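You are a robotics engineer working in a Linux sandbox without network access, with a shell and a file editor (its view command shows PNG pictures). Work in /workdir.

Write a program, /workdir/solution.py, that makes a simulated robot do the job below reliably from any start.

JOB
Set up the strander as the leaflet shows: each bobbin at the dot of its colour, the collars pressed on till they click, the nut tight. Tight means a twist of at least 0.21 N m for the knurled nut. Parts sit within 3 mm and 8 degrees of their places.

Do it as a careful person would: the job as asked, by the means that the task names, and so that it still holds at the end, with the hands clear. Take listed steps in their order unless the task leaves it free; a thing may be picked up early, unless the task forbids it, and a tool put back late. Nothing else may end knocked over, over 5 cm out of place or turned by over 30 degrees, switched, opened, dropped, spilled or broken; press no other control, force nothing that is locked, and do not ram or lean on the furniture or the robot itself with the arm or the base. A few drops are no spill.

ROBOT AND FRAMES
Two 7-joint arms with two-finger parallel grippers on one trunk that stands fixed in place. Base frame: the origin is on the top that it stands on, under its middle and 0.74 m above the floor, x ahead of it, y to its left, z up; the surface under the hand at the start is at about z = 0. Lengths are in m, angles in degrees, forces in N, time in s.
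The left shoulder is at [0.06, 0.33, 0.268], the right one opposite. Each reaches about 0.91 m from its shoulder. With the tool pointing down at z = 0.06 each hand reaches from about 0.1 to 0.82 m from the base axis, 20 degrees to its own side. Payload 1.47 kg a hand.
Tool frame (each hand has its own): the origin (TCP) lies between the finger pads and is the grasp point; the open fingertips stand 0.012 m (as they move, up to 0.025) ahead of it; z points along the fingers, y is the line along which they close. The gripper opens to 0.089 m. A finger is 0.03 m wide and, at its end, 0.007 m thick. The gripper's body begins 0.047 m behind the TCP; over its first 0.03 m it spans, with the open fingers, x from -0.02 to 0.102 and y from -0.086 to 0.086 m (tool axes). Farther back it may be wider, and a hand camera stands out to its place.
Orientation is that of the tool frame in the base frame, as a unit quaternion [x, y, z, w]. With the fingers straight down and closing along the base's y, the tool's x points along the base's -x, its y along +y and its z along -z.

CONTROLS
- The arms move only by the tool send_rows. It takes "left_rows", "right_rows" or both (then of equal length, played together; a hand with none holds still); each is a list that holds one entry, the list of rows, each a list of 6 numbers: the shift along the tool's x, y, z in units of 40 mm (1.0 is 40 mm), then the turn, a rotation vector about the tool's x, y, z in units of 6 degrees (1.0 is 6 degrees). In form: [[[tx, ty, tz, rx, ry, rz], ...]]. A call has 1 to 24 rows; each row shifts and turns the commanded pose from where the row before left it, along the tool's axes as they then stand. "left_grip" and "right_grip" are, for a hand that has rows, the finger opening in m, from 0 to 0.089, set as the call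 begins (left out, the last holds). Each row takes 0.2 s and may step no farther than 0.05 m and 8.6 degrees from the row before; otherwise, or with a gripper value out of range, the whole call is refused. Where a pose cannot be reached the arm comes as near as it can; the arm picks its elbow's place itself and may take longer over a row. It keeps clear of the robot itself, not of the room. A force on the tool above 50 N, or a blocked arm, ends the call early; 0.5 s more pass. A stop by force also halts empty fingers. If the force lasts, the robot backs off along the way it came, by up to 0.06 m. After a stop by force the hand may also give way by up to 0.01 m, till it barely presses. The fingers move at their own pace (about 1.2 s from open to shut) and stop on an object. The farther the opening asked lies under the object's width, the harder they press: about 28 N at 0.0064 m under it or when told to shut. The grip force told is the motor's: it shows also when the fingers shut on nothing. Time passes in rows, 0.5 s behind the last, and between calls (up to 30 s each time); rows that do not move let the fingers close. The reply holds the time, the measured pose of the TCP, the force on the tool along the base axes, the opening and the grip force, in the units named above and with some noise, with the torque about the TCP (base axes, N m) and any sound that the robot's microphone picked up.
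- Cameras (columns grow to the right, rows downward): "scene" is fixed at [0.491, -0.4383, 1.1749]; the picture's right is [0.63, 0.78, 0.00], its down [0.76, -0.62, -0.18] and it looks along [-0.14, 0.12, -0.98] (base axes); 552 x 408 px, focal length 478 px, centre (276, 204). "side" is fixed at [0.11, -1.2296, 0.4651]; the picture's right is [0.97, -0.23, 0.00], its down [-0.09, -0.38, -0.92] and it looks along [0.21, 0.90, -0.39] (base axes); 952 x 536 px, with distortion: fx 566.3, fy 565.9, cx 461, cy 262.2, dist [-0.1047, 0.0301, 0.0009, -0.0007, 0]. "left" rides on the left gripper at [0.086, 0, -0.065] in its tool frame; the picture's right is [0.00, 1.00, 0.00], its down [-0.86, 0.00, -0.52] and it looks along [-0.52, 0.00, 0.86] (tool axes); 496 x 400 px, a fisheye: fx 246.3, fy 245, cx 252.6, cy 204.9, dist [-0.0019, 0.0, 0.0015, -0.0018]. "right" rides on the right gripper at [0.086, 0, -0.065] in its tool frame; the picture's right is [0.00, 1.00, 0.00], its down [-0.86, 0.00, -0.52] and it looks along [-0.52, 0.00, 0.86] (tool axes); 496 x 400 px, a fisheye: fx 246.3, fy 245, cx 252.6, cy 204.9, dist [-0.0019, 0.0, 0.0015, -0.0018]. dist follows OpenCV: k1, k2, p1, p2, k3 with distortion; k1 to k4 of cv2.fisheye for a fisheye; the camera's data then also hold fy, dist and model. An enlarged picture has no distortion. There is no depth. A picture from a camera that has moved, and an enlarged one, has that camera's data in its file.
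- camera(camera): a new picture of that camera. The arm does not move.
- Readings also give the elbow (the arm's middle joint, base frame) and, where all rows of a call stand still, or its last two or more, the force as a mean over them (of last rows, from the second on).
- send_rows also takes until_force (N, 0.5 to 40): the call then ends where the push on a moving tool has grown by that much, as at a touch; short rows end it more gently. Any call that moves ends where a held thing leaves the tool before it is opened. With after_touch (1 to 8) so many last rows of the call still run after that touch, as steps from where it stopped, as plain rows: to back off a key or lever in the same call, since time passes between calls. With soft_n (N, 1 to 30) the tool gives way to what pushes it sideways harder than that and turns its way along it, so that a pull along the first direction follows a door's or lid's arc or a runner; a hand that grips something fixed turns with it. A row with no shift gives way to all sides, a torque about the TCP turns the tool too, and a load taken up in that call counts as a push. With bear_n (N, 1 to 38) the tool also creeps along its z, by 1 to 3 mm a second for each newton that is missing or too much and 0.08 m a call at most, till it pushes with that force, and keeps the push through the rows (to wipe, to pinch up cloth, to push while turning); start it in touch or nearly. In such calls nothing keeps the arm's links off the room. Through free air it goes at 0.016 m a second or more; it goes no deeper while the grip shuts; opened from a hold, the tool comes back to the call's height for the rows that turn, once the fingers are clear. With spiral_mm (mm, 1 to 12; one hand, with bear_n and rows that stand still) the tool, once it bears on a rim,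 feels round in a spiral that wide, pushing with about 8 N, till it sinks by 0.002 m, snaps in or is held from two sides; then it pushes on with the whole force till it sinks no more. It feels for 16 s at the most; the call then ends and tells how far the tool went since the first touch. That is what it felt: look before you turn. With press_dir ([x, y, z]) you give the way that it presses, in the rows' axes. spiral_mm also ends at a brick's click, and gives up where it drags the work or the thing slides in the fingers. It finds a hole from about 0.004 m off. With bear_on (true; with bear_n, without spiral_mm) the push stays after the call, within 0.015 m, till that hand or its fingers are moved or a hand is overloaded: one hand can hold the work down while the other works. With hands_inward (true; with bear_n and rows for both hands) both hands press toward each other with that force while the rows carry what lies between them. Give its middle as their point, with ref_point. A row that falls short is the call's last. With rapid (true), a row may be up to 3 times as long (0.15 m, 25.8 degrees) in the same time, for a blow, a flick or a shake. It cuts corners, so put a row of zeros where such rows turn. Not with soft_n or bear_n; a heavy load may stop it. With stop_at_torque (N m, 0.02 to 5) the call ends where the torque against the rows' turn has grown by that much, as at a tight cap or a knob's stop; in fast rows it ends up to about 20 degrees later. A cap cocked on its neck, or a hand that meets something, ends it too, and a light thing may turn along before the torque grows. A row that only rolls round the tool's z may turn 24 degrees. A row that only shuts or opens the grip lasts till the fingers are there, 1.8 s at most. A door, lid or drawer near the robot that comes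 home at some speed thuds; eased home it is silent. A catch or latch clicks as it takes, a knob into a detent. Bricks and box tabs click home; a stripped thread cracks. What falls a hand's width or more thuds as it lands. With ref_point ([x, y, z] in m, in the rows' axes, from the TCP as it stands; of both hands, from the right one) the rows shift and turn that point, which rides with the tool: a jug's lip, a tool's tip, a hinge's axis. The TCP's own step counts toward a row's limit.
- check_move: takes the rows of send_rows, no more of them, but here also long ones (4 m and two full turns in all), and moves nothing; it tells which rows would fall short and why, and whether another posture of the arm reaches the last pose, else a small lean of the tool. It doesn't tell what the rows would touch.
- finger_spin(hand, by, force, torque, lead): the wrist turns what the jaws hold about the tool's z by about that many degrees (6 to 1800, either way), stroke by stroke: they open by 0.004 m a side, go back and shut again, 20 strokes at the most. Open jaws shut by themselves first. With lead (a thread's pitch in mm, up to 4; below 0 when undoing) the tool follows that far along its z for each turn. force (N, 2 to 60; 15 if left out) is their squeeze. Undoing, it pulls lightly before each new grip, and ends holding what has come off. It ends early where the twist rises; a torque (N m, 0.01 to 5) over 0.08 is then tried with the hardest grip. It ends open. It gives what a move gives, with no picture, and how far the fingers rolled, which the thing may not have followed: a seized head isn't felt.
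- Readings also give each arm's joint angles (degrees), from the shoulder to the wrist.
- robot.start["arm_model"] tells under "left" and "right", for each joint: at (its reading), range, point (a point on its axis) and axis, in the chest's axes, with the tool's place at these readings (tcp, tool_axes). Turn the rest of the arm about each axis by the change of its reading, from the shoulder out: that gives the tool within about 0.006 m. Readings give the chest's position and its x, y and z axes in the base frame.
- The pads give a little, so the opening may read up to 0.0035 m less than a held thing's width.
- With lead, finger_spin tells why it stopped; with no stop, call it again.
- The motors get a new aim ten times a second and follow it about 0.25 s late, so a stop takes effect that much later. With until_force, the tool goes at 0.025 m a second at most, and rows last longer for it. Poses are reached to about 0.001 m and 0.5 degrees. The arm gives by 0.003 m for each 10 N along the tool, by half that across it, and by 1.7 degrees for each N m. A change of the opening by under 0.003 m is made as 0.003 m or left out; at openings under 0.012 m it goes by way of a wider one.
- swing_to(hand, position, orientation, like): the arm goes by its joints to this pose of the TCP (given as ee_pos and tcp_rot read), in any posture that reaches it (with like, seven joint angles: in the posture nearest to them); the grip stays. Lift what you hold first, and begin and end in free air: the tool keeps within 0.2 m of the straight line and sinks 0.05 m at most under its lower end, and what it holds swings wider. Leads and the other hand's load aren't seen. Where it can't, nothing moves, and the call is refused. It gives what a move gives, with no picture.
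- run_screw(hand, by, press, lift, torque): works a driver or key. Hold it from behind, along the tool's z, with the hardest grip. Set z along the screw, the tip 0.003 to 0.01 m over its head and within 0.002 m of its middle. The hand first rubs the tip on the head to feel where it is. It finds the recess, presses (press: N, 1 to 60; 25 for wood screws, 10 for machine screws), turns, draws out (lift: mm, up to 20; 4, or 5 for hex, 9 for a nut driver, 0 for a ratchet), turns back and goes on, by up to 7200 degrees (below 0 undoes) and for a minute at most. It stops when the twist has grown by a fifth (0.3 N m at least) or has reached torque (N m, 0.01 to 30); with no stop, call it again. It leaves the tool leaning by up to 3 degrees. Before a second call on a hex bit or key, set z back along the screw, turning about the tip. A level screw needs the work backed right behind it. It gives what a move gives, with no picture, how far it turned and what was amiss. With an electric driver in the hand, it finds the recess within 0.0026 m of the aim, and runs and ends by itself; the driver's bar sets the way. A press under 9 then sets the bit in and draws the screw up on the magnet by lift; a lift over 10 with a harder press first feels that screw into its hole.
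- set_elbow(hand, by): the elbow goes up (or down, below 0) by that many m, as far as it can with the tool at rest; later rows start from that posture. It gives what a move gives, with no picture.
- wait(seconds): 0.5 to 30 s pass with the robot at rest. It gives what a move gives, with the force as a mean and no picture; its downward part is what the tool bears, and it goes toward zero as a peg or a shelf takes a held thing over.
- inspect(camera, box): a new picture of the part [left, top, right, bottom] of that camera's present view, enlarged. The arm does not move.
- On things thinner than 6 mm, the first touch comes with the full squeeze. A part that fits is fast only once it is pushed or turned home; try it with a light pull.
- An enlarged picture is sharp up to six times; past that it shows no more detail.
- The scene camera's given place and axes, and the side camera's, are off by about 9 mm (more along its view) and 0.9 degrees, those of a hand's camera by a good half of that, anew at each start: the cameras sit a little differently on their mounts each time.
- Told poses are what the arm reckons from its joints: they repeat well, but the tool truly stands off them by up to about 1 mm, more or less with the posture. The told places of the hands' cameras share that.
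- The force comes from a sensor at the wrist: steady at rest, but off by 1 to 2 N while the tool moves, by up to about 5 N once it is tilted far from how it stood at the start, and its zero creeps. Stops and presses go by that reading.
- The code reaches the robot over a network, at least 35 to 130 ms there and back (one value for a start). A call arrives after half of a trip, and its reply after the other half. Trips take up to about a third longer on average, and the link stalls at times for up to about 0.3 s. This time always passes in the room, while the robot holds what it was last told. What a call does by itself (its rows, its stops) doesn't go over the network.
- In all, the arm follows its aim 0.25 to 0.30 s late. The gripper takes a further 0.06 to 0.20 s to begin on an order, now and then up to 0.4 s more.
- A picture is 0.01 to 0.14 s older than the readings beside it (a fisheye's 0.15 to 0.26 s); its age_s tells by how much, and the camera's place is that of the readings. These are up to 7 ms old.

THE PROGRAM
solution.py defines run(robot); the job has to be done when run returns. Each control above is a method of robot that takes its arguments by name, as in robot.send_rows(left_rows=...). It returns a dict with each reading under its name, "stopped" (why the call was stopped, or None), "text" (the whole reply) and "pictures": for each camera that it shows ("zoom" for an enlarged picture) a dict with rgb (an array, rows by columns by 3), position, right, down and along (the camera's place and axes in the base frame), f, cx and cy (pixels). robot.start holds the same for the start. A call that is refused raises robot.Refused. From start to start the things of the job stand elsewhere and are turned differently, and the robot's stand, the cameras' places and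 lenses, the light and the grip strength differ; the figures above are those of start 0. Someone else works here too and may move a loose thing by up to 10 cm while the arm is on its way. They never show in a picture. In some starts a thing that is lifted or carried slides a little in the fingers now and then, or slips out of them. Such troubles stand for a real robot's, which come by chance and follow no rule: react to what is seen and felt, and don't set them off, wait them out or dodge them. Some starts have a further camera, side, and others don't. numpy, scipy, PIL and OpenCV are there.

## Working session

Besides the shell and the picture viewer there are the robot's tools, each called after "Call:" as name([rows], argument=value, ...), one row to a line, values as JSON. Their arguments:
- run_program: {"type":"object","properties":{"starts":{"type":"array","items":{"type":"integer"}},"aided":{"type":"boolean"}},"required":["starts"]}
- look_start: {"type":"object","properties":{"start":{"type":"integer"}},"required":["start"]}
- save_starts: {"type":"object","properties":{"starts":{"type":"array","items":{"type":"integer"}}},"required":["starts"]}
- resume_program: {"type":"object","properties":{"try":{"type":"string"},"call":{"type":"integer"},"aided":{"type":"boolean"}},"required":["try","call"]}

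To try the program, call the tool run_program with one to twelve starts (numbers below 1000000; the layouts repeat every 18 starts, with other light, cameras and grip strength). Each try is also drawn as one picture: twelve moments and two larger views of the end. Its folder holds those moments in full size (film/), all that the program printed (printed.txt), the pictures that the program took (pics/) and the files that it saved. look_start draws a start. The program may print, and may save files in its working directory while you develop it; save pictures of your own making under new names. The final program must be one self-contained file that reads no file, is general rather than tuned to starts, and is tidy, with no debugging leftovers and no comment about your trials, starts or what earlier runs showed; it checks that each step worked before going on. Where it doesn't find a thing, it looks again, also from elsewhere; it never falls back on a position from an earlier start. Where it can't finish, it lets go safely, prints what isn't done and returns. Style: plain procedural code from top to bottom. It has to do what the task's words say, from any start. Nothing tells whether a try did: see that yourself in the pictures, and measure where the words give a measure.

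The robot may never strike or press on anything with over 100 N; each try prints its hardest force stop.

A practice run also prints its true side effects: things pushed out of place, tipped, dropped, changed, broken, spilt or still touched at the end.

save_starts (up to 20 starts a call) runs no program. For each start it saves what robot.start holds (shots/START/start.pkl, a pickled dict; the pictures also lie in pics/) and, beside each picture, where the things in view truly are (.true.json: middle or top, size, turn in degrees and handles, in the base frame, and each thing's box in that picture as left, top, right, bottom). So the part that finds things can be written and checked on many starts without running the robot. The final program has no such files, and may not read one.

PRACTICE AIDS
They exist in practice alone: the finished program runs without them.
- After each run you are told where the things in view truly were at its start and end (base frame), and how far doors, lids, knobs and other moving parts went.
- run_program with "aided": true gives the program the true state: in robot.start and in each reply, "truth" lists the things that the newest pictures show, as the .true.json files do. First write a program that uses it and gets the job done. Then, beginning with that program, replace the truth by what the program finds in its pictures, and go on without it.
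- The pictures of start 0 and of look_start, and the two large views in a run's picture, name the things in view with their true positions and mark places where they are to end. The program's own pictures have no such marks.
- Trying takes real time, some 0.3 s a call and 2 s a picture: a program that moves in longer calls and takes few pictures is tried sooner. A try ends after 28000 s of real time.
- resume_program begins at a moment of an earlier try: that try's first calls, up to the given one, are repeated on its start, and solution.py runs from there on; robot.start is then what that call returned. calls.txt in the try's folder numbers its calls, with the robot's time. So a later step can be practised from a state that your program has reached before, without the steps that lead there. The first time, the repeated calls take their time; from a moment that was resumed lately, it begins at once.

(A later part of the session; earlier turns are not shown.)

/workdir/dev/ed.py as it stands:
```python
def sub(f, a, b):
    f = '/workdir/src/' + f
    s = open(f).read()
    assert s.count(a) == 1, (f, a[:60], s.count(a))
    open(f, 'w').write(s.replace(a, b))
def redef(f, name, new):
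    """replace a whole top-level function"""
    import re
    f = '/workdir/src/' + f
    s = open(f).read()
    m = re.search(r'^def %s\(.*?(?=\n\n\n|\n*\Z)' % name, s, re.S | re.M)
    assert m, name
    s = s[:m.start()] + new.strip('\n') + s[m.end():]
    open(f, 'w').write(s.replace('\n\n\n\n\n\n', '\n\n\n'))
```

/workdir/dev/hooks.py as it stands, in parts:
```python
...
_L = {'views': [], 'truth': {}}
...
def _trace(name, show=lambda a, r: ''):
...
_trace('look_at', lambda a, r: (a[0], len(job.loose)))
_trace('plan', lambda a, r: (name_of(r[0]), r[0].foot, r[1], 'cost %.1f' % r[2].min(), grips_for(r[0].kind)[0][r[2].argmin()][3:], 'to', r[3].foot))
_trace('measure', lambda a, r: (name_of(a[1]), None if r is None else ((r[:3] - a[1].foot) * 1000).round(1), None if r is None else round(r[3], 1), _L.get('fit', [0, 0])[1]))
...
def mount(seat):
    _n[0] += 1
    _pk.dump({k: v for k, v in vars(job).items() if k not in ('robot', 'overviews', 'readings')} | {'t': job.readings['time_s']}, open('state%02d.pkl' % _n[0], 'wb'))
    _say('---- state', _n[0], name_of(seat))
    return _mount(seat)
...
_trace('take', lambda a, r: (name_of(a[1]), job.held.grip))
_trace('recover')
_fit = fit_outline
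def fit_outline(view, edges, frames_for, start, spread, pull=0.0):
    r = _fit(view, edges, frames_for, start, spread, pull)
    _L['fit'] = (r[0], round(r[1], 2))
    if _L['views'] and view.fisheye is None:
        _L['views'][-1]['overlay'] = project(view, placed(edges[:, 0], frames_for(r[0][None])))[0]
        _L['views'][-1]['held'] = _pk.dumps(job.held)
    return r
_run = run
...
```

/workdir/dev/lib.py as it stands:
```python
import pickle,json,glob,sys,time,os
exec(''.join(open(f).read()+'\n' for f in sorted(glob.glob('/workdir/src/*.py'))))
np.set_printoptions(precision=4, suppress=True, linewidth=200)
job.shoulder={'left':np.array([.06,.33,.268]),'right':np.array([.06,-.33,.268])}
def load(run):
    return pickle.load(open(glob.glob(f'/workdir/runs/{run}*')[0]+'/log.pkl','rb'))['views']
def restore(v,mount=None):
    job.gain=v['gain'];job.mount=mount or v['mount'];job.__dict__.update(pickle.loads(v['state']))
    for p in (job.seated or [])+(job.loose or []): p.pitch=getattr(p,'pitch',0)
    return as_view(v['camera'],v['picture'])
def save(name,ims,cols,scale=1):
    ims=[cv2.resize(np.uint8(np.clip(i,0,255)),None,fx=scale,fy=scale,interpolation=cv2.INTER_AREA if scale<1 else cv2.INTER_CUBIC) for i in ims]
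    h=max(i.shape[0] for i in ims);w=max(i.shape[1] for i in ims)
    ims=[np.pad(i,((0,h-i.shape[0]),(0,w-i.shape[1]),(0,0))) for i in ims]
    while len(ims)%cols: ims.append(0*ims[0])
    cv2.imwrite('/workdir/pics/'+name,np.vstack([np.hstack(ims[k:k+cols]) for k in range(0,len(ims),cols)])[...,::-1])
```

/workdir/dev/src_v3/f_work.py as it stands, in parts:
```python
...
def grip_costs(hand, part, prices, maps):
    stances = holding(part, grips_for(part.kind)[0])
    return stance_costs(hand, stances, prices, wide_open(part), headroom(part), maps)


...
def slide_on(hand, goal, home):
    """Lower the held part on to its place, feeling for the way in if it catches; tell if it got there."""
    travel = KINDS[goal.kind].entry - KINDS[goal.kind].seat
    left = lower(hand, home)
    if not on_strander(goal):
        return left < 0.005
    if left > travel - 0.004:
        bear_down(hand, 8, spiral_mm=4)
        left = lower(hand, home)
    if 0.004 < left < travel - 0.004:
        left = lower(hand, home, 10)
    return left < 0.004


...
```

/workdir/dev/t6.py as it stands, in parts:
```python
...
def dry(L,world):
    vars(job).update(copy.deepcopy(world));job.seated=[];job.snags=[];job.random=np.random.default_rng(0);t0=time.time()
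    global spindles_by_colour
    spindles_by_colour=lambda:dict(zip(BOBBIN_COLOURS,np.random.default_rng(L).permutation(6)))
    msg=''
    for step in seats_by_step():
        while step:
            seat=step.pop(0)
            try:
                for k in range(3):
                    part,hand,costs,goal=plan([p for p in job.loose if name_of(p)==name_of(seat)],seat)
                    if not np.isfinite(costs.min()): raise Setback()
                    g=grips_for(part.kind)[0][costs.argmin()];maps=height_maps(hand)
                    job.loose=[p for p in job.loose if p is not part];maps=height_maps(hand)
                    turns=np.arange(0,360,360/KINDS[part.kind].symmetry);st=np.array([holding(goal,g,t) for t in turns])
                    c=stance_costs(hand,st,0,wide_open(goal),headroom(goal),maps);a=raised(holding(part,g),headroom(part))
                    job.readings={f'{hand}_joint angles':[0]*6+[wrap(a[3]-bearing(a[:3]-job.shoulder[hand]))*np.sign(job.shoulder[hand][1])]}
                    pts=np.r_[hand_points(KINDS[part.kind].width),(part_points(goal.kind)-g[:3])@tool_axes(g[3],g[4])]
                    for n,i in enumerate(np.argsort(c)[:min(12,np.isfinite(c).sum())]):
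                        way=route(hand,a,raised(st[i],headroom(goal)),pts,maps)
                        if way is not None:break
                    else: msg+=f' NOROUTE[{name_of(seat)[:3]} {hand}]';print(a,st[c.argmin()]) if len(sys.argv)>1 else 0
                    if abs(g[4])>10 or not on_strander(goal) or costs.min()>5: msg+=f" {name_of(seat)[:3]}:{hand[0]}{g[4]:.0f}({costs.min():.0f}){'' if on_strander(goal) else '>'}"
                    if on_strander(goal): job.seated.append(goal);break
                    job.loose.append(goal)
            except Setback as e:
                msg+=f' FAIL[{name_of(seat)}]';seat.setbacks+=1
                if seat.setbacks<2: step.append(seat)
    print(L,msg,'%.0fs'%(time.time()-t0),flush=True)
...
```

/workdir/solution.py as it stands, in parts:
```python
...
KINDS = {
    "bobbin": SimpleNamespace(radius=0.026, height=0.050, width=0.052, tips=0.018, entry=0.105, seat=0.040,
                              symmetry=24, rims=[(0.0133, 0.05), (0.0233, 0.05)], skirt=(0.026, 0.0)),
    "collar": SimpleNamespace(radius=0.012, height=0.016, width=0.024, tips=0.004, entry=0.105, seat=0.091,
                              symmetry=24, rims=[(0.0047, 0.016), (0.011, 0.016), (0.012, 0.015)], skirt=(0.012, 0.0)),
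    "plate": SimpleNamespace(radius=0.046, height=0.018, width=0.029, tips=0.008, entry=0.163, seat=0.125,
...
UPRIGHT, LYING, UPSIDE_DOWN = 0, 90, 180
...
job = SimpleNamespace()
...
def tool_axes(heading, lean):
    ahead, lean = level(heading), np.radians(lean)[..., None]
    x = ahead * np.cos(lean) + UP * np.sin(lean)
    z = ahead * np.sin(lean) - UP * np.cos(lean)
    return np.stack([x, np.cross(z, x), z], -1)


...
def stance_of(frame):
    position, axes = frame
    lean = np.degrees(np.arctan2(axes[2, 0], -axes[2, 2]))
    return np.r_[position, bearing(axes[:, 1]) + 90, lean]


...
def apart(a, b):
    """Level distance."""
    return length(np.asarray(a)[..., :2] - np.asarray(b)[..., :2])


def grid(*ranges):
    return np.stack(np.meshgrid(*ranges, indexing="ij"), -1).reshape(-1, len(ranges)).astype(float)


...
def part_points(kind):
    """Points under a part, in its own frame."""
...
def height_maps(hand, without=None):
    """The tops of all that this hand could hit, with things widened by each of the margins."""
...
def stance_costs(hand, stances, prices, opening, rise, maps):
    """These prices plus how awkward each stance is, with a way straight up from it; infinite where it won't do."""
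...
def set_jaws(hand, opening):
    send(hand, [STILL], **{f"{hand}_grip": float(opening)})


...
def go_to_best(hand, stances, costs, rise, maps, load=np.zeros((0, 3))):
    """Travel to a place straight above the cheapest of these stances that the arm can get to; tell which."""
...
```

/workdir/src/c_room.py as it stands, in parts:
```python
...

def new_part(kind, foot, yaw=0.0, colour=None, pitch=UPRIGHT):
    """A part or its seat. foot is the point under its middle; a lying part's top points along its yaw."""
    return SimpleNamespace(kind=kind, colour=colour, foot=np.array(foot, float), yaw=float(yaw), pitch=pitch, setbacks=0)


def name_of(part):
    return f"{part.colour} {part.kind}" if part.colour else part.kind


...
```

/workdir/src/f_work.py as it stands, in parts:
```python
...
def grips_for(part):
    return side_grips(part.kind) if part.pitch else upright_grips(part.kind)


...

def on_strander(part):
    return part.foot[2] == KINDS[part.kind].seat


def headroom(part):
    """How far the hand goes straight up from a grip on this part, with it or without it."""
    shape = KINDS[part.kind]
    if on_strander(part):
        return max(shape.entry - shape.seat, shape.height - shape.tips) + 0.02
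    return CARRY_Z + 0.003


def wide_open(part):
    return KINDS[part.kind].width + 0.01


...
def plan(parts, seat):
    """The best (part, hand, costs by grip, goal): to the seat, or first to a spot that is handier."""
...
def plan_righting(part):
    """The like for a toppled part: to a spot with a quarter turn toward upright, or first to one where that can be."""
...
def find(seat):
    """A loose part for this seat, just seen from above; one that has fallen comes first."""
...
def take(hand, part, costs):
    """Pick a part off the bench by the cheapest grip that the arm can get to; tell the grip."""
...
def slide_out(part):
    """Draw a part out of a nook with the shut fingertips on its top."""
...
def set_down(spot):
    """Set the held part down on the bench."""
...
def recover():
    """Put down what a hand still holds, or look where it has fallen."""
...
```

```bash
cd /workdir && python3 - <<'EOF'
exec(open('/workdir/dev/ed.py').read())
redef('f_work.py','on_strander','')
sub('f_work.py','    if on_strander(part):\n','    if part.place is not None:\n')
redef('c_room.py','new_part','''
def new_part(kind, foot, yaw=0.0, colour=None, pitch=UPRIGHT):
    """A part: foot is the point under its middle, and the top of a lying one points along its yaw."""
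    return SimpleNamespace(kind=kind, colour=colour, foot=np.array(foot, float), yaw=float(yaw), pitch=pitch,
                           place=None, setbacks=0)
''')
h=open('/workdir/dev/hooks.py').read()
h=h.replace("grips_for(r[0].kind)[0]","grips_for(r[0])[0]")
h=h.replace("_trace('recover')","""_trace('recover')
def _truth_of(part):
    return [(t['name'][:12], np.round(t['centre'], 3).tolist(), t['tilt']) for t in (_L['views'][-1]['truth'] or []) if part.kind in t['name'] and apart(t['centre'], part.foot) < 0.03]
_trace('plan_righting', lambda a, r: (name_of(r[0]), r[0].foot, r[0].pitch, round(r[0].yaw), r[1], 'cost %.1f' % r[2].min(), grips_for(r[0])[0][r[2].argmin()][3:], 'to', r[3] and (r[3].foot, r[3].pitch, r[3].yaw)))
_trace('pose_in', lambda a, r: (name_of(a[1]), 'sure %.2f' % r[0], r[1].foot, r[1].pitch, round(r[1].yaw), 'TRUE', _truth_of(a[1])))
_trace('strays_in', lambda a, r: (name_of(a[2]), [s.foot.round(3).tolist() for s in r]))
_trace('is_seated', lambda a, r: (name_of(a[1]), r))
_trace('set_down', lambda a, r: (name_of(a[0]), a[0].pitch))
_trace('find', lambda a, r: (name_of(r), r.foot, r.pitch))""")
h=h.replace("if k not in ('robot', 'overviews', 'readings')","if k not in ('robot', 'overviews', 'readings', 'mishaps')")
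open('/workdir/dev/hooks.py','w').write(h)
EOF
cat > dev/z_exp3.py <<'EOF'
_rng = None
def tilt_drop(over=None):
    """practice only: let the held part fall with a tilt"""
    hand, part, grip = job.held.hand, job.held.part, job.held.grip
    here = stance_of(job.aim[hand]); maps = height_maps(hand)
    heading, lean = grid(here[3] + np.arange(-180, 180, 20), [-42, 50, 60]).T
    p = here[:3] if over is None else over
    stances = np.column_stack([np.tile(p + (0, 0, 0.005), (len(lean), 1)), heading, lean])
    costs = stance_costs(hand, stances, _rng.random(len(lean)) * 2 + (lean < 0), wide_open(part), 0, maps)
    load = (part_points(part.kind) - grip[:3]) @ tool_axes(grip[3], grip[4])
    try:
        go_to_best(hand, stances, costs, 0, maps, load)
    except Setback:
        job.snags.pop()
    set_jaws(hand, wide_open(part))
    set_jaws(hand, KINDS[part.kind].width - 0.008)

def assemble():
    global _rng
    _rng = np.random.default_rng(int(job.robot.start['pictures']['scene']['rgb'].sum()))
    seats = [s for step in job.steps for s in step]
    for seat in [seats[i] for i in (0, 1, 2, 3, 4, 5, 6, 7, 13, 13, 15, 15)]:
        t0 = job.readings['time_s']; notes = []
        try:
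            seat.setbacks = 0
            part, hand, costs, goal = plan([find(seat)], seat)
            if not np.isfinite(costs.min()): continue
            take(hand, part, costs)
            tilt_drop()
        except Setback as e:
            notes.append('pre: %s' % str(e)[:60])
        done = False
        for attempt in range(3):
            try:
                seat.setbacks = 1
                recover()
                for _ in range(5):
                    part = find(seat)
                    notes.append(part.pitch)
                    if not part.pitch:
                        done = True
                        break
                    part, hand, costs, goal = plan_righting(part)
                    if not np.isfinite(costs.min()):
                        notes.append('slide'); slide_out(part); continue
                    take(hand, part, costs); set_down(goal)
                break
            except Setback as e:
                notes.append(str(e)[:70])
                if 'to be found' in str(e): break
        print(name_of(seat), 'OK' if done else 'FAILED', '%.0f-%.0f' % (t0, job.readings['time_s']), *notes)
EOF
dev/build.sh solution.py src/*.py dev/hooks.py dev/z_exp3.py && python3 -m pyflakes solution.py 2>/dev/null | grep -v redefinition | head; sed -i "s/on_strander(goal)/(goal is seat)/g; s/grips_for(part.kind)/grips_for(part)/; s/job.seated=\[\];/job.seated=[];[vars(p).update(pitch=0,place=None) for p in job.loose];/" dev/t6.py; (for L in 0 1 2 3 4 5 6 7 8 9 10 11 12 13 14 15 16 17; do echo $L; done) | OMP_NUM_THREADS=1 xargs -P 8 -n1 python3 dev/t6.py 2>&1 | sort -n | cut -c1-200; nproc
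```

```text
                                                                     ~~~^^^^^^^^
                                                                     ~~~^^^^^^^^
                                                                     ~~~^^^^^^^^
                                                                     ~~~^^^^^^^^
                                                                     ~~~^^^^^^^^
                                                                     ~~~^^^^^^^^
                                                                     ~~~^^^^^^^^
                                                                     ~~~^^^^^^^^
                                                                     ~~~^^^^^^^^
                                                                     ~~~^^^^^^^^
                                                                     ~~~^^^^^^^^
                                                                     ~~~^^^^^^^^
                                                                     ~~~^^^^^^^^
                                                                     ~~~^^^^^^^^
                                                                     ~~~^^^^^^^^
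                                                                     ~~~^^^^^^^^
                                                                     ~~~^^^^^^^^
                                                                     ~~~^^^^^^^^
                     ^^^^
                     ^^^^
                     ^^^^
                     ^^^^
                     ^^^^
                     ^^^^
                     ^^^^
                     ^^^^
                     ^^^^
                     ^^^^
                     ^^^^
                     ^^^^
                     ^^^^
                     ^^^^
                     ^^^^
                     ^^^^
                     ^^^^
                     ^^^^
    for L in (map(int,sys.argv[1:]) if sys.argv[1:] else range(18)): dry(L,W[L])
    for L in (map(int,sys.argv[1:]) if sys.argv[1:] else range(18)): dry(L,W[L])
    for L in (map(int,sys.argv[1:]) if sys.argv[1:] else range(18)): dry(L,W[L])
    for L in (map(int,sys.argv[1:]) if sys.argv[1:] else range(18)): dry(L,W[L])
    for L in (map(int,sys.argv[1:]) if sys.argv[1:] else range(18)): dry(L,W[L])
    for L in (map(int,sys.argv[1:]) if sys.argv[1:] else range(18)): dry(L,W[L])
    for L in (map(int,sys.argv[1:]) if sys.argv[1:] else range(18)): dry(L,W[L])
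    for L in (map(int,sys.argv[1:]) if sys.argv[1:] else range(18)): dry(L,W[L])
    for L in (map(int,sys.argv[1:]) if sys.argv[1:] else range(18)): dry(L,W[L])
    for L in (map(int,sys.argv[1:]) if sys.argv[1:] else range(18)): dry(L,W[L])
    for L in (map(int,sys.argv[1:]) if sys.argv[1:] else range(18)): dry(L,W[L])
    for L in (map(int,sys.argv[1:]) if sys.argv[1:] else range(18)): dry(L,W[L])
    for L in (map(int,sys.argv[1:]) if sys.argv[1:] else range(18)): dry(L,W[L])
    for L in (map(int,sys.argv[1:]) if sys.argv[1:] else range(18)): dry(L,W[L])
    for L in (map(int,sys.argv[1:]) if sys.argv[1:] else range(18)): dry(L,W[L])
    for L in (map(int,sys.argv[1:]) if sys.argv[1:] else range(18)): dry(L,W[L])
    for L in (map(int,sys.argv[1:]) if sys.argv[1:] else range(18)): dry(L,W[L])
    for L in (map(int,sys.argv[1:]) if sys.argv[1:] else range(18)): dry(L,W[L])
    vars(job).update(copy.deepcopy(world));job.seated=[];[vars(p).update(pitch=0,place=None) for p in job.loose];job.snags=[];job.random=np.random.default_rng(0);t0=time.time()
    vars(job).update(copy.deepcopy(world));job.seated=[];[vars(p).update(pitch=0,place=None) for p in job.loose];job.snags=[];job.random=np.random.default_rng(0);t0=time.time()
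    vars(job).update(copy.deepcopy(world));job.seated=[];[vars(p).update(pitch=0,place=None) for p in job.loose];job.snags=[];job.random=np.random.default_rng(0);t0=time.time()
    vars(job).update(copy.deepcopy(world));job.seated=[];[vars(p).update(pitch=0,place=None) for p in job.loose];job.snags=[];job.random=np.random.default_rng(0);t0=time.time()
    vars(job).update(copy.deepcopy(world));job.seated=[];[vars(p).update(pitch=0,place=None) for p in job.loose];job.snags=[];job.random=np.random.default_rng(0);t0=time.time()
    vars(job).update(copy.deepcopy(world));job.seated=[];[vars(p).update(pitch=0,place=None) for p in job.loose];job.snags=[];job.random=np.random.default_rng(0);t0=time.time()
    vars(job).update(copy.deepcopy(world));job.seated=[];[vars(p).update(pitch=0,place=None) for p in job.loose];job.snags=[];job.random=np.random.default_rng(0);t0=time.time()
    vars(job).update(copy.deepcopy(world));job.seated=[];[vars(p).update(pitch=0,place=None) for p in job.loose];job.snags=[];job.random=np.random.default_rng(0);t0=time.time()
    vars(job).update(copy.deepcopy(world));job.seated=[];[vars(p).update(pitch=0,place=None) for p in job.loose];job.snags=[];job.random=np.random.default_rng(0);t0=time.time()
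    vars(job).update(copy.deepcopy(world));job.seated=[];[vars(p).update(pitch=0,place=None) for p in job.loose];job.snags=[];job.random=np.random.default_rng(0);t0=time.time()
    vars(job).update(copy.deepcopy(world));job.seated=[];[vars(p).update(pitch=0,place=None) for p in job.loose];job.snags=[];job.random=np.random.default_rng(0);t0=time.time()
    vars(job).update(copy.deepcopy(world));job.seated=[];[vars(p).update(pitch=0,place=None) for p in job.loose];job.snags=[];job.random=np.random.default_rng(0);t0=time.time()
    vars(job).update(copy.deepcopy(world));job.seated=[];[vars(p).update(pitch=0,place=None) for p in job.loose];job.snags=[];job.random=np.random.default_rng(0);t0=time.time()
    vars(job).update(copy.deepcopy(world));job.seated=[];[vars(p).update(pitch=0,place=None) for p in job.loose];job.snags=[];job.random=np.random.default_rng(0);t0=time.time()
    vars(job).update(copy.deepcopy(world));job.seated=[];[vars(p).update(pitch=0,place=None) for p in job.loose];job.snags=[];job.random=np.random.default_rng(0);t0=time.time()
    vars(job).update(copy.deepcopy(world));job.seated=[];[vars(p).update(pitch=0,place=None) for p in job.loose];job.snags=[];job.random=np.random.default_rng(0);t0=time.time()
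    vars(job).update(copy.deepcopy(world));job.seated=[];[vars(p).update(pitch=0,place=None) for p in job.loose];job.snags=[];job.random=np.random.default_rng(0);t0=time.time()
    vars(job).update(copy.deepcopy(world));job.seated=[];[vars(p).update(pitch=0,place=None) for p in job.loose];job.snags=[];job.random=np.random.default_rng(0);t0=time.time()
  File "/workdir/dev/t6.py", line 33, in <module>
  File "/workdir/dev/t6.py", line 33, in <module>
  File "/workdir/dev/t6.py", line 33, in <module>
  File "/workdir/dev/t6.py", line 33, in <module>
  File "/workdir/dev/t6.py", line 33, in <module>
  File "/workdir/dev/t6.py", line 33, in <module>
  File "/workdir/dev/t6.py", line 33, in <module>
  File "/workdir/dev/t6.py", line 33, in <module>
  File "/workdir/dev/t6.py", line 33, in <module>
  File "/workdir/dev/t6.py", line 33, in <module>
  File "/workdir/dev/t6.py", line 33, in <module>
  File "/workdir/dev/t6.py", line 33, in <module>
  File "/workdir/dev/t6.py", line 33, in <module>
  File "/workdir/dev/t6.py", line 33, in <module>
  File "/workdir/dev/t6.py", line 33, in <module>
  File "/workdir/dev/t6.py", line 33, in <module>
  File "/workdir/dev/t6.py", line 33, in <module>
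  File "/workdir/dev/t6.py", line 33, in <module>
  File "/workdir/dev/t6.py", line 4, in dry
  File "/workdir/dev/t6.py", line 4, in dry
  File "/workdir/dev/t6.py", line 4, in dry
  File "/workdir/dev/t6.py", line 4, in dry
  File "/workdir/dev/t6.py", line 4, in dry
  File "/workdir/dev/t6.py", line 4, in dry
  File "/workdir/dev/t6.py", line 4, in dry
  File "/workdir/dev/t6.py", line 4, in dry
  File "/workdir/dev/t6.py", line 4, in dry
  File "/workdir/dev/t6.py", line 4, in dry
  File "/workdir/dev/t6.py", line 4, in dry
  File "/workdir/dev/t6.py", line 4, in dry
  File "/workdir/dev/t6.py", line 4, in dry
  File "/workdir/dev/t6.py", line 4, in dry
  File "/workdir/dev/t6.py", line 4, in dry
  File "/workdir/dev/t6.py", line 4, in dry
  File "/workdir/dev/t6.py", line 4, in dry
  File "/workdir/dev/t6.py", line 4, in dry
NameError: name 'copy' is not defined. Did you forget to import 'copy'?
NameError: name 'copy' is not defined. Did you forget to import 'copy'?
NameError: name 'copy' is not defined. Did you forget to import 'copy'?
NameError: name 'copy' is not defined. Did you forget to import 'copy'?
NameError: name 'copy' is not defined. Did you forget to import 'copy'?
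NameError: name 'copy' is not defined. Did you forget to import 'copy'?
NameError: name 'copy' is not defined. Did you forget to import 'copy'?
NameError: name 'copy' is not defined. Did you forget to import 'copy'?
NameError: name 'copy' is not defined. Did you forget to import 'copy'?
NameError: name 'copy' is not defined. Did you forget to import 'copy'?
NameError: name 'copy' is not defined. Did you forget to import 'copy'?
NameError: name 'copy' is not defined. Did you forget to import 'copy'?
NameError: name 'copy' is not defined. Did you forget to import 'copy'?
NameError: name 'copy' is not defined. Did you forget to import 'copy'?
NameError: name 'copy' is not defined. Did you forget to import 'copy'?
NameError: name 'copy' is not defined. Did you forget to import 'copy'?
NameError: name 'copy' is not defined. Did you forget to import 'copy'?
NameError: name 'copy' is not defined. Did you forget to import 'copy'?
Traceback (most recent call last):
Traceback (most recent call last):
Traceback (most recent call last):
Traceback (most recent call last):
Traceback (most recent call last):
Traceback (most recent call last):
Traceback (most recent call last):
Traceback (most recent call last):
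Traceback (most recent call last):
Traceback (most recent call last):
Traceback (most recent call last):
Traceback (most recent call last):
Traceback (most recent call last):
Traceback (most recent call last):
Traceback (most recent call last):
Traceback (most recent call last):
Traceback (most recent call last):
Traceback (most recent call last):
2
```

```bash
cd /workdir && sed -i '1s/.*/import pickle,json,glob,sys,time,os,copy/' dev/lib.py && sed -i 's/print(a,st\[c.argmin()\]) if len(sys.argv)>1 else 0/0/' dev/t6.py && (OMP_NUM_THREADS=1 python3 dev/t6.py 0 1 2 3 4 5 6 7 8 > /tmp/a.txt 2>&1 & OMP_NUM_THREADS=1 python3 dev/t6.py 9 10 11 12 13 14 15 16 17 > /tmp/b.txt 2>&1; wait); tail -qn 10 /tmp/a.txt /tmp/b.txt | cut -c1-200
```

```text
0  FAIL[collar] FAIL[collar] 7s
1  col:r-10(7) 6s
2  5s
3  5s
4  col:l-10(16)> 6s
5  blu:l-20(5) bro:l-20(5) bri:r-10(8) die:r-20(6) 6s
6  5s
7  5s
8  blu:l-20(5) 6s
9  8s
10  7s
11  6s
12  FAIL[collar] FAIL[collar] 5s
13  FAIL[collar] FAIL[collar] 5s
14  6s
15  yel:r42(20)> bro:l20(9)> whi:r20(5) 6s
16  6s
17  bro:l-20(6) col:r-42(18)> 6s
```

```bash
cd /workdir && ls && wc -l src/*.py dev/hooks.py && cat src/a_head.py src/b_see.py
```

```text
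dev
pics
runs
shots
solution.py
src
start0
tab.py
  151 src/a_head.py
  193 src/b_see.py
  295 src/c_room.py
  292 src/d_plan.py
  157 src/e_learn.py
  534 src/f_work.py
  103 dev/hooks.py
 1725 total
"""Set up the strander: bobbins, collars, lay plate, knurled nut, die bridge, closing die.

The hand cameras are calibrated on the strander's dots. Parts are found by colour and measured by
their outlines, on the bench, in the fingers and on their seats. Grasps and paths are chosen on a
height map of the bench.

Lengths are in m, angles in degrees. A stance is [x, y, z, heading, lean] of the tool: heading is
the bearing of its camera side, lean tips the fingers toward that side. A frame is (origin, axes).
"""
import contextlib
import itertools
from types import SimpleNamespace

import cv2
import numpy as np
from scipy.optimize import least_squares, linear_sum_assignment
from scipy.spatial.transform import Rotation

HANDS = ("left", "right")
UP = np.array([0.0, 0.0, 1.0])
STILL = [0.0] * 6

# The arms
UPPER_ARM, FOREARM, FOREARM_KINK, WRIST_OFFSET, TOOL_LENGTH = 0.2977, 0.351, 0.226, 0.076, 0.247
SHORTEST_SPAN, LONGEST_SPAN, LEAST_BEND, WIDEST_TWIST = 0.11, 0.643, 0.1, 155
CAMERA_AT = np.array([0.086, 0.0, -0.065])
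SIDEWAYS_GIVE, PARKED_RADIUS = 0.0002, 0.145
CARRY_Z, PARK_Z, BULGES = 0.062, 0.36, (0, -0.05, 0.05, -0.1, 0.1, -0.2, 0.2)
LEANS, STEEPEST_SEATING, RELAY_PRICE = (-42, -30, -20, -10, 0, 10, 20, 30, 42, 55), 20, 4
MOST_SETBACKS = 5
SIDE_LEANS = (-40, -32, -25, -10, 0, 10, 25, 50, 58, 65)

# Views of the dots, as the wrist's twist, distance, slant from the tool's axis and shift sideways
CALIBRATION_VIEWS = ((0, 0.36, 15, 0), (70, 0.24, 0, 0.09), (140, 0.2, 25, 0), (60, 0.33, 35, -0.08),
                     (-60, 0.3, 32, 0.08), (-135, 0.2, 22, 0), (-60, 0.24, 0, -0.09))

# The height maps
MAP_STEP, MAP_CELLS, MARGINS = 0.002, 1200, (0.002, 0.006, 0.02)

# The strander and the leaflet
DISC_RADIUS, DISC_Z, DOT_RING, SPINDLE_RING, POST_OFFSET = 0.12, 0.038, 0.046, 0.0875, 0.138
BOARD_WIDTH, BOARD_RUN, BOARD_RISE, BOARD_FOOT = 0.42, 0.149, 0.26, 0.185
THREAD_PITCH_MM, THREAD_TRAVEL, NUT_TORQUE = 1.25, 0.0075, 0.32

# The parts. width: between the pads; tips: fingertips over the part's foot; entry and seat: the foot's height where it
# meets the strander and where it rests; rims: (radius, height) of the circles seen from above; barrels: (radius, from
# height, to height) of what is seen from the side, from the foot up.
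KINDS = {
    "bobbin": SimpleNamespace(
        radius=0.026, height=0.050, width=0.052, tips=0.018, entry=0.105, seat=0.040, symmetry=24,
        rims=[(0.0133, 0.05), (0.0233, 0.05)],
        barrels=[(0.026, 0.0, 0.003), (0.0247, 0.003, 0.047), (0.026, 0.047, 0.05)]),
    "collar": SimpleNamespace(
        radius=0.012, height=0.016, width=0.024, tips=0.004, entry=0.105, seat=0.091, symmetry=24,
        rims=[(0.0047, 0.016), (0.011, 0.016), (0.012, 0.015)], barrels=[(0.012, 0.0, 0.016)]),
    "plate": SimpleNamespace(
        radius=0.046, height=0.018, width=0.029, tips=0.008, entry=0.163, seat=0.125, symmetry=6,
        rims=[(0.015, 0.018), (0.046, 0.005)], barrels=[(0.046, 0.0, 0.005)]),
    "nut": SimpleNamespace(
        radius=0.014, height=0.021, width=0.028, tips=0.007, entry=0.163, seat=0.1505, symmetry=24,
        rims=[(0.0046, 0.021), (0.0131, 0.021), (0.014, 0.02)], barrels=[(0.012, 0.0, 0.008), (0.014, 0.008, 0.021)]),
    "bridge": SimpleNamespace(
        radius=0.021, height=0.015, width=0.042, tips=0.003, entry=0.207, seat=0.185, symmetry=2,
        rims=[(0.01235, 0.015)], barrels=[]),
    "die": SimpleNamespace(
        radius=0.012, height=0.021, width=0.024, tips=0.011, entry=0.200, seat=0.192, symmetry=24,
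        rims=[(0.0059, 0.0205), (0.0107, 0.021), (0.012, 0.0195)], barrels=[(0.012, 0.0, 0.021)]),
}
BRIDGE_HALF_LENGTH, EYELET_RING = 0.15, 0.036
UPRIGHT, LYING, UPSIDE_DOWN = 0, 90, 180

# Colours in a picture that is balanced on the bench's wood
COLOURS = {
    "wood": (160, 120, 75), "black": (52, 49, 44), "grey": (147, 133, 116), "paper": (228, 212, 188),
    "base": (30, 95, 135), "collar": (211, 102, 44), "plate": (163, 37, 33), "nut": (142, 107, 43),
    "bridge": (219, 154, 35), "red": (178, 51, 47), "blue": (58, 82, 143), "yellow": (228, 173, 40),
    "green": (62, 134, 69), "brown": (114, 72, 51), "white": (232, 215, 191),
}
BOBBIN_COLOURS = ("red", "blue", "yellow", "green", "brown", "white")

job = SimpleNamespace()


class Setback(Exception):
    """A step did not work out."""


# ---------------------------------------------------------------- geometry

def wrap(angle, period=360):
    return (angle + period / 2) % period - period / 2


def bearing(vector):
    return np.degrees(np.arctan2(vector[..., 1], vector[..., 0]))


def level(angle):
    """Level unit vectors at these bearings."""
    angle = np.radians(angle)
    return np.stack([np.cos(angle), np.sin(angle), np.zeros_like(angle)], -1)


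def yawed(angle):
    """Upright axes whose x has this bearing."""
    x = level(angle)
    return np.stack([x, np.cross(UP, x), np.broadcast_to(UP, x.shape)], -1)


def tool_axes(heading, lean):
    ahead, lean = level(heading), np.radians(lean)[..., None]
    x = ahead * np.cos(lean) + UP * np.sin(lean)
    z = ahead * np.sin(lean) - UP * np.cos(lean)
    return np.stack([x, np.cross(z, x), z], -1)


def frame_of(stance):
    return stance[..., :3], tool_axes(stance[..., 3], stance[..., 4])


def stance_of(frame):
    position, axes = frame
    lean = np.degrees(np.arctan2(axes[2, 0], -axes[2, 2]))
    return np.r_[position, bearing(axes[:, 1]) + 90, lean]


def placed(points, frame):
    """Points given in a frame, or in each of many, in the base frame."""
    origin, axes = frame
    return origin[..., None, :] + points @ np.swapaxes(axes, -1, -2)


def length(vectors):
    return np.linalg.norm(vectors, axis=-1)


def square_to(axis, vector):
    """The unit vector along the part of a vector that is square to a unit axis."""
    vector = vector - axis * (axis * vector).sum(-1, keepdims=True)
    return vector / length(vector)[..., None]


def apart(a, b):
    """Level distance."""
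    return length(np.asarray(a)[..., :2] - np.asarray(b)[..., :2])


def grid(*ranges):
    return np.stack(np.meshgrid(*ranges, indexing="ij"), -1).reshape(-1, len(ranges)).astype(float)


# ---------------------------------------------------------------- pictures

def as_view(camera, picture):
    """A picture with its colours balanced and its camera's place corrected."""
    u, _, vt = np.linalg.svd(np.column_stack([picture["right"], picture["down"], picture["along"]]))
    view = SimpleNamespace(
        camera=camera, told=(np.asarray(picture["position"], float), u @ vt),
        focal=np.array([picture["f"], picture.get("fy", picture["f"])]),
        centre=np.array([picture["cx"], picture["cy"]]),
        fisheye=picture["dist"] if picture.get("model") == "fisheye" else None,
        image=np.asarray(picture["rgb"], np.float32) * job.gain.get(camera, np.float32(1)))
    return mounted(view, job.mount.get(camera, np.zeros(6)))


def mounted(view, mount):
    position, axes = view.told
    view.position = position + axes @ mount[:3]
    view.axes = axes @ Rotation.from_rotvec(mount[3:]).as_matrix()
    return view


def project(view, points):
    rays = (points - view.position) @ view.axes
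    if view.fisheye is None:
        scale = 1 / np.maximum(rays[..., 2], 1e-4)
    else:
        off_axis = np.hypot(rays[..., 0], rays[..., 1]) + 1e-9
        angle = np.arctan2(off_axis, rays[..., 2])
        bent = angle * np.polyval([*view.fisheye[::-1], 1], np.minimum(angle, 1.3) ** 2)
        scale = bent / off_axis
    return view.centre + view.focal * rays[..., :2] * scale[..., None]


def sample(image, pixels):
    pixels = pixels.astype(np.float32)
    return cv2.remap(image, pixels[..., 0], pixels[..., 1], cv2.INTER_LINEAR, borderMode=cv2.BORDER_REPLICATE)


def in_sight(view, points, pixels):
    """Which points lie in the picture and, for a hand camera, clear of its fingers and rim."""
    rows, columns = view.image.shape[:2]
    inside = (pixels > 1).all(-1) & (pixels < (columns - 2, rows - 2)).all(-1)
    if view.camera in HANDS:
        rays = (points - view.position) @ view.axes
        inside &= (rays[..., 1] < 0.13 * rays[..., 2]) & (rays[..., 2] > 0.55 * length(rays))
    return inside


def flatten(view, centre, z, half, step):
    """The level plane at this height as the view shows it: image, points and what is in sight."""
    ticks = np.arange(-half, half + step / 2, step)
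    points = np.stack(np.broadcast_arrays(centre[0] + ticks, centre[1] + ticks[:, None], z), -1)
    pixels = project(view, points)
    return sample(view.image, pixels), points, in_sight(view, points, pixels)


def tint(colours):
    """Colours as a point of the colour wheel, which glare leaves alone, and the white that is in them."""
    red, green, blue = np.moveaxis(np.asarray(colours, np.float32), -1, 0)
    return np.stack([red - (green + blue) / 2, 0.866 * (green - blue), np.minimum(np.minimum(red, green), blue)], -1)


def lightness(tints):
    return np.hypot(tints[..., 0], tints[..., 1]) + tints[..., 2]


def likeness(tints, colour, slack=1.0):
    """From 0 to 1, how much each pixel looks like this colour."""
    x, y, white = tint(COLOURS[colour])
    strength = np.hypot(x, y)
    paler = (strength - (tints[..., 0] * x + tints[..., 1] * y) / strength) / (6 + 0.2 * strength)
    off_hue = (tints[..., 1] * x - tints[..., 0] * y) / strength / (3.5 + 0.025 * strength)
    return np.exp(-0.5 * (paler ** 2 + off_hue ** 2 + ((tints[..., 2] - white - 15) / 55) ** 2) / slack ** 2)


def oddness(image, seen, window):
    """From 0 to 1, how much each pixel's hue stands out from the ground round it, be that in light or in shade."""
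    hues = np.log(image + 8)
    hues = np.uint8(np.clip(128 + 100 * (hues - hues.mean(-1, keepdims=True)), 0, 255))
    hues[~seen] = np.median(hues[seen], 0)
    return np.clip(length(np.float32(hues) - cv2.medianBlur(hues, window)) / 15 - 0.5, 0, 1) * seen


def zone_mean(values, zone):
    return cv2.filter2D(values.astype(np.float32), -1, (zone / zone.sum()).astype(np.float32))


def ring(inner, outer, step):
    ticks = np.arange(-np.ceil(outer / step), np.ceil(outer / step) + 1) * step
    radius = np.hypot(ticks, ticks[:, None])
    return (radius >= inner) & (radius <= outer)


def balance(camera, picture):
    """The gain that gives the bench its usual colour in this camera."""
    image, _, seen = flatten(as_view(camera, picture), (0.3, picture["position"][1] / 2), 0.0, 0.4, 0.008)
    red, green, blue = np.moveaxis(image, -1, 0)
    wood = seen & (red > 1.15 * green) & (green > 1.22 * blue) & (red > 40)
    if wood.sum() < 50:
        raise Setback(f"the {camera} camera does not see the bench")
    return np.float32(COLOURS["wood"] / np.median(image[wood], 0))


def best_guess(score, start, spread, rounds=12):
    """Maximise score(guesses, progress) by drawing guesses ever closer round the best ones."""
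    random = np.random.default_rng(0)
    mean, shape = np.array(start, float), np.diag(np.square(spread))
    count = 60 + 12 * np.count_nonzero(spread) ** 2
    for progress in np.linspace(0, 1, rounds):
        guesses = random.multivariate_normal(mean, shape, count * (4 if progress == 0 else 1))
        guesses[0] = mean
        best = guesses[np.argsort(-score(guesses, progress))[:count // 10]]
        mean = best.mean(0)
        shape = 1.3 * np.cov(best.T) + 0.08 * shape
    return mean


def circle(radius, z, bearings, centre=0.0):
    """Points of a circle, each with its tangent."""
    return np.stack([centre + radius * level(bearings) + z * UP, level(bearings + 90)], 1)


def segment(start, end, count):
    points = np.linspace(start, end, count)
    return np.stack([points, np.broadcast_to((points[-1] - points[0]) / length(points[-1] - points[0]), points.shape)], 1)


def outline(kind, toward):
    """The edges of an upright part that a camera at this bearing in the part's frame sees."""
    shape, around = KINDS[kind], np.arange(0, 360, 7.5)
    edges = [circle(radius, z, around) for radius, z in shape.rims]
    if kind == "bridge":
        flanks = np.r_[np.arange(45, 136, 7.5), np.arange(225, 316, 7.5)]
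        edges.append(circle(shape.radius, shape.height, flanks))
        for end, side in itertools.product((-1, 1), (-0.012, 0.012)):
            edges.append(segment((0.022 * end, side, shape.height), (0.14 * end, side, shape.height), 24))
    else:
        edges.append(circle(shape.barrels[0][0], 0.0, toward + np.arange(-55, 56, 5)))
    if kind == "plate":
        edges += [circle(0.0043, 0.006, around[::4], EYELET_RING * level(angle)) for angle in range(0, 360, 60)]
    return np.concatenate(edges)


def whole_outline(kind, eye):
    """The edges of a round part, whichever way up it is, as seen from this point of its own frame."""
    shape, toward, around = KINDS[kind], bearing(eye), np.arange(0, 360, 15)
    edges, slant = [], (eye[2] - shape.height / 2) / length(eye)
    for radius, z in shape.rims[:2] if abs(slant) > 0.25 else []:
        underside = (min(radius, shape.barrels[0][0]), shape.height - z)
        edges.append(circle(*((radius, z) if slant > 0 else underside), around))
    for radius, low, high in shape.barrels:
        half = np.degrees(np.arccos(min(radius / length(eye[:2]), 0.9)))
        edges += [circle(radius, z, toward + np.linspace(-half, half, 18)) for z in (low, high)]
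        for flank in radius * level(toward + np.array([-half, half])):
            edges.append(segment(flank + low * UP, flank + high * UP, int(24 * (high - low) / shape.height) + 2))
    return np.concatenate(edges)


def steps_across(view, edges, frames, blur, reach):
    """How much the picture changes across each point of these edges, for each frame."""
    on_edge = project(view, placed(edges[:, 0], frames))
    along = project(view, placed(edges[:, 0] + 1e-4 * edges[:, 1], frames)) - on_edge
    across = along[..., ::-1] * (1, -1) * (reach / length(along))[..., None]
    image = cv2.GaussianBlur(view.image, (0, 0), blur)
    return length(sample(image, on_edge + across) - sample(image, on_edge - across))


def fit_outline(view, edges, frames_for, start, spread, pull=0.0):
    """The parameters that lay these edges on the picture's, and the share of edges that was found.

    frames_for turns rows of parameters into frames; pull draws the parameters toward start.
    """
    points = placed(edges[:, 0], frames_for(np.array([start], float)))[0]
    pixels = project(view, points)
    edges = edges[(pixels > 3).all(-1) & (pixels < np.array(view.image.shape[1::-1]) - 4).all(-1)]
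    if len(edges) < 12:
        return np.array(start, float), 0.0
    coarsest = max(1.0, 0.3 * spread[0] * view.focal[0] / length(points.mean(0) - view.position))

    def score(guesses, progress):
        blur = coarsest ** max(0.0, 1 - 1.4 * progress)
        drift = (((guesses - start) / np.maximum(spread, 1e-6)) ** 2).sum(1)
        return np.log1p(steps_across(view, edges, frames_for(guesses), blur, blur) / 8).mean(1) - pull * drift

    best = best_guess(score, start, spread)
    return best, float((steps_across(view, edges, frames_for(best[None]), 1, 1) > 7).mean())


def upright_frames(guesses):
    """Frames for rows of [x, y, z, yaw]."""
    return guesses[:, :3], yawed(guesses[:, 3])
```

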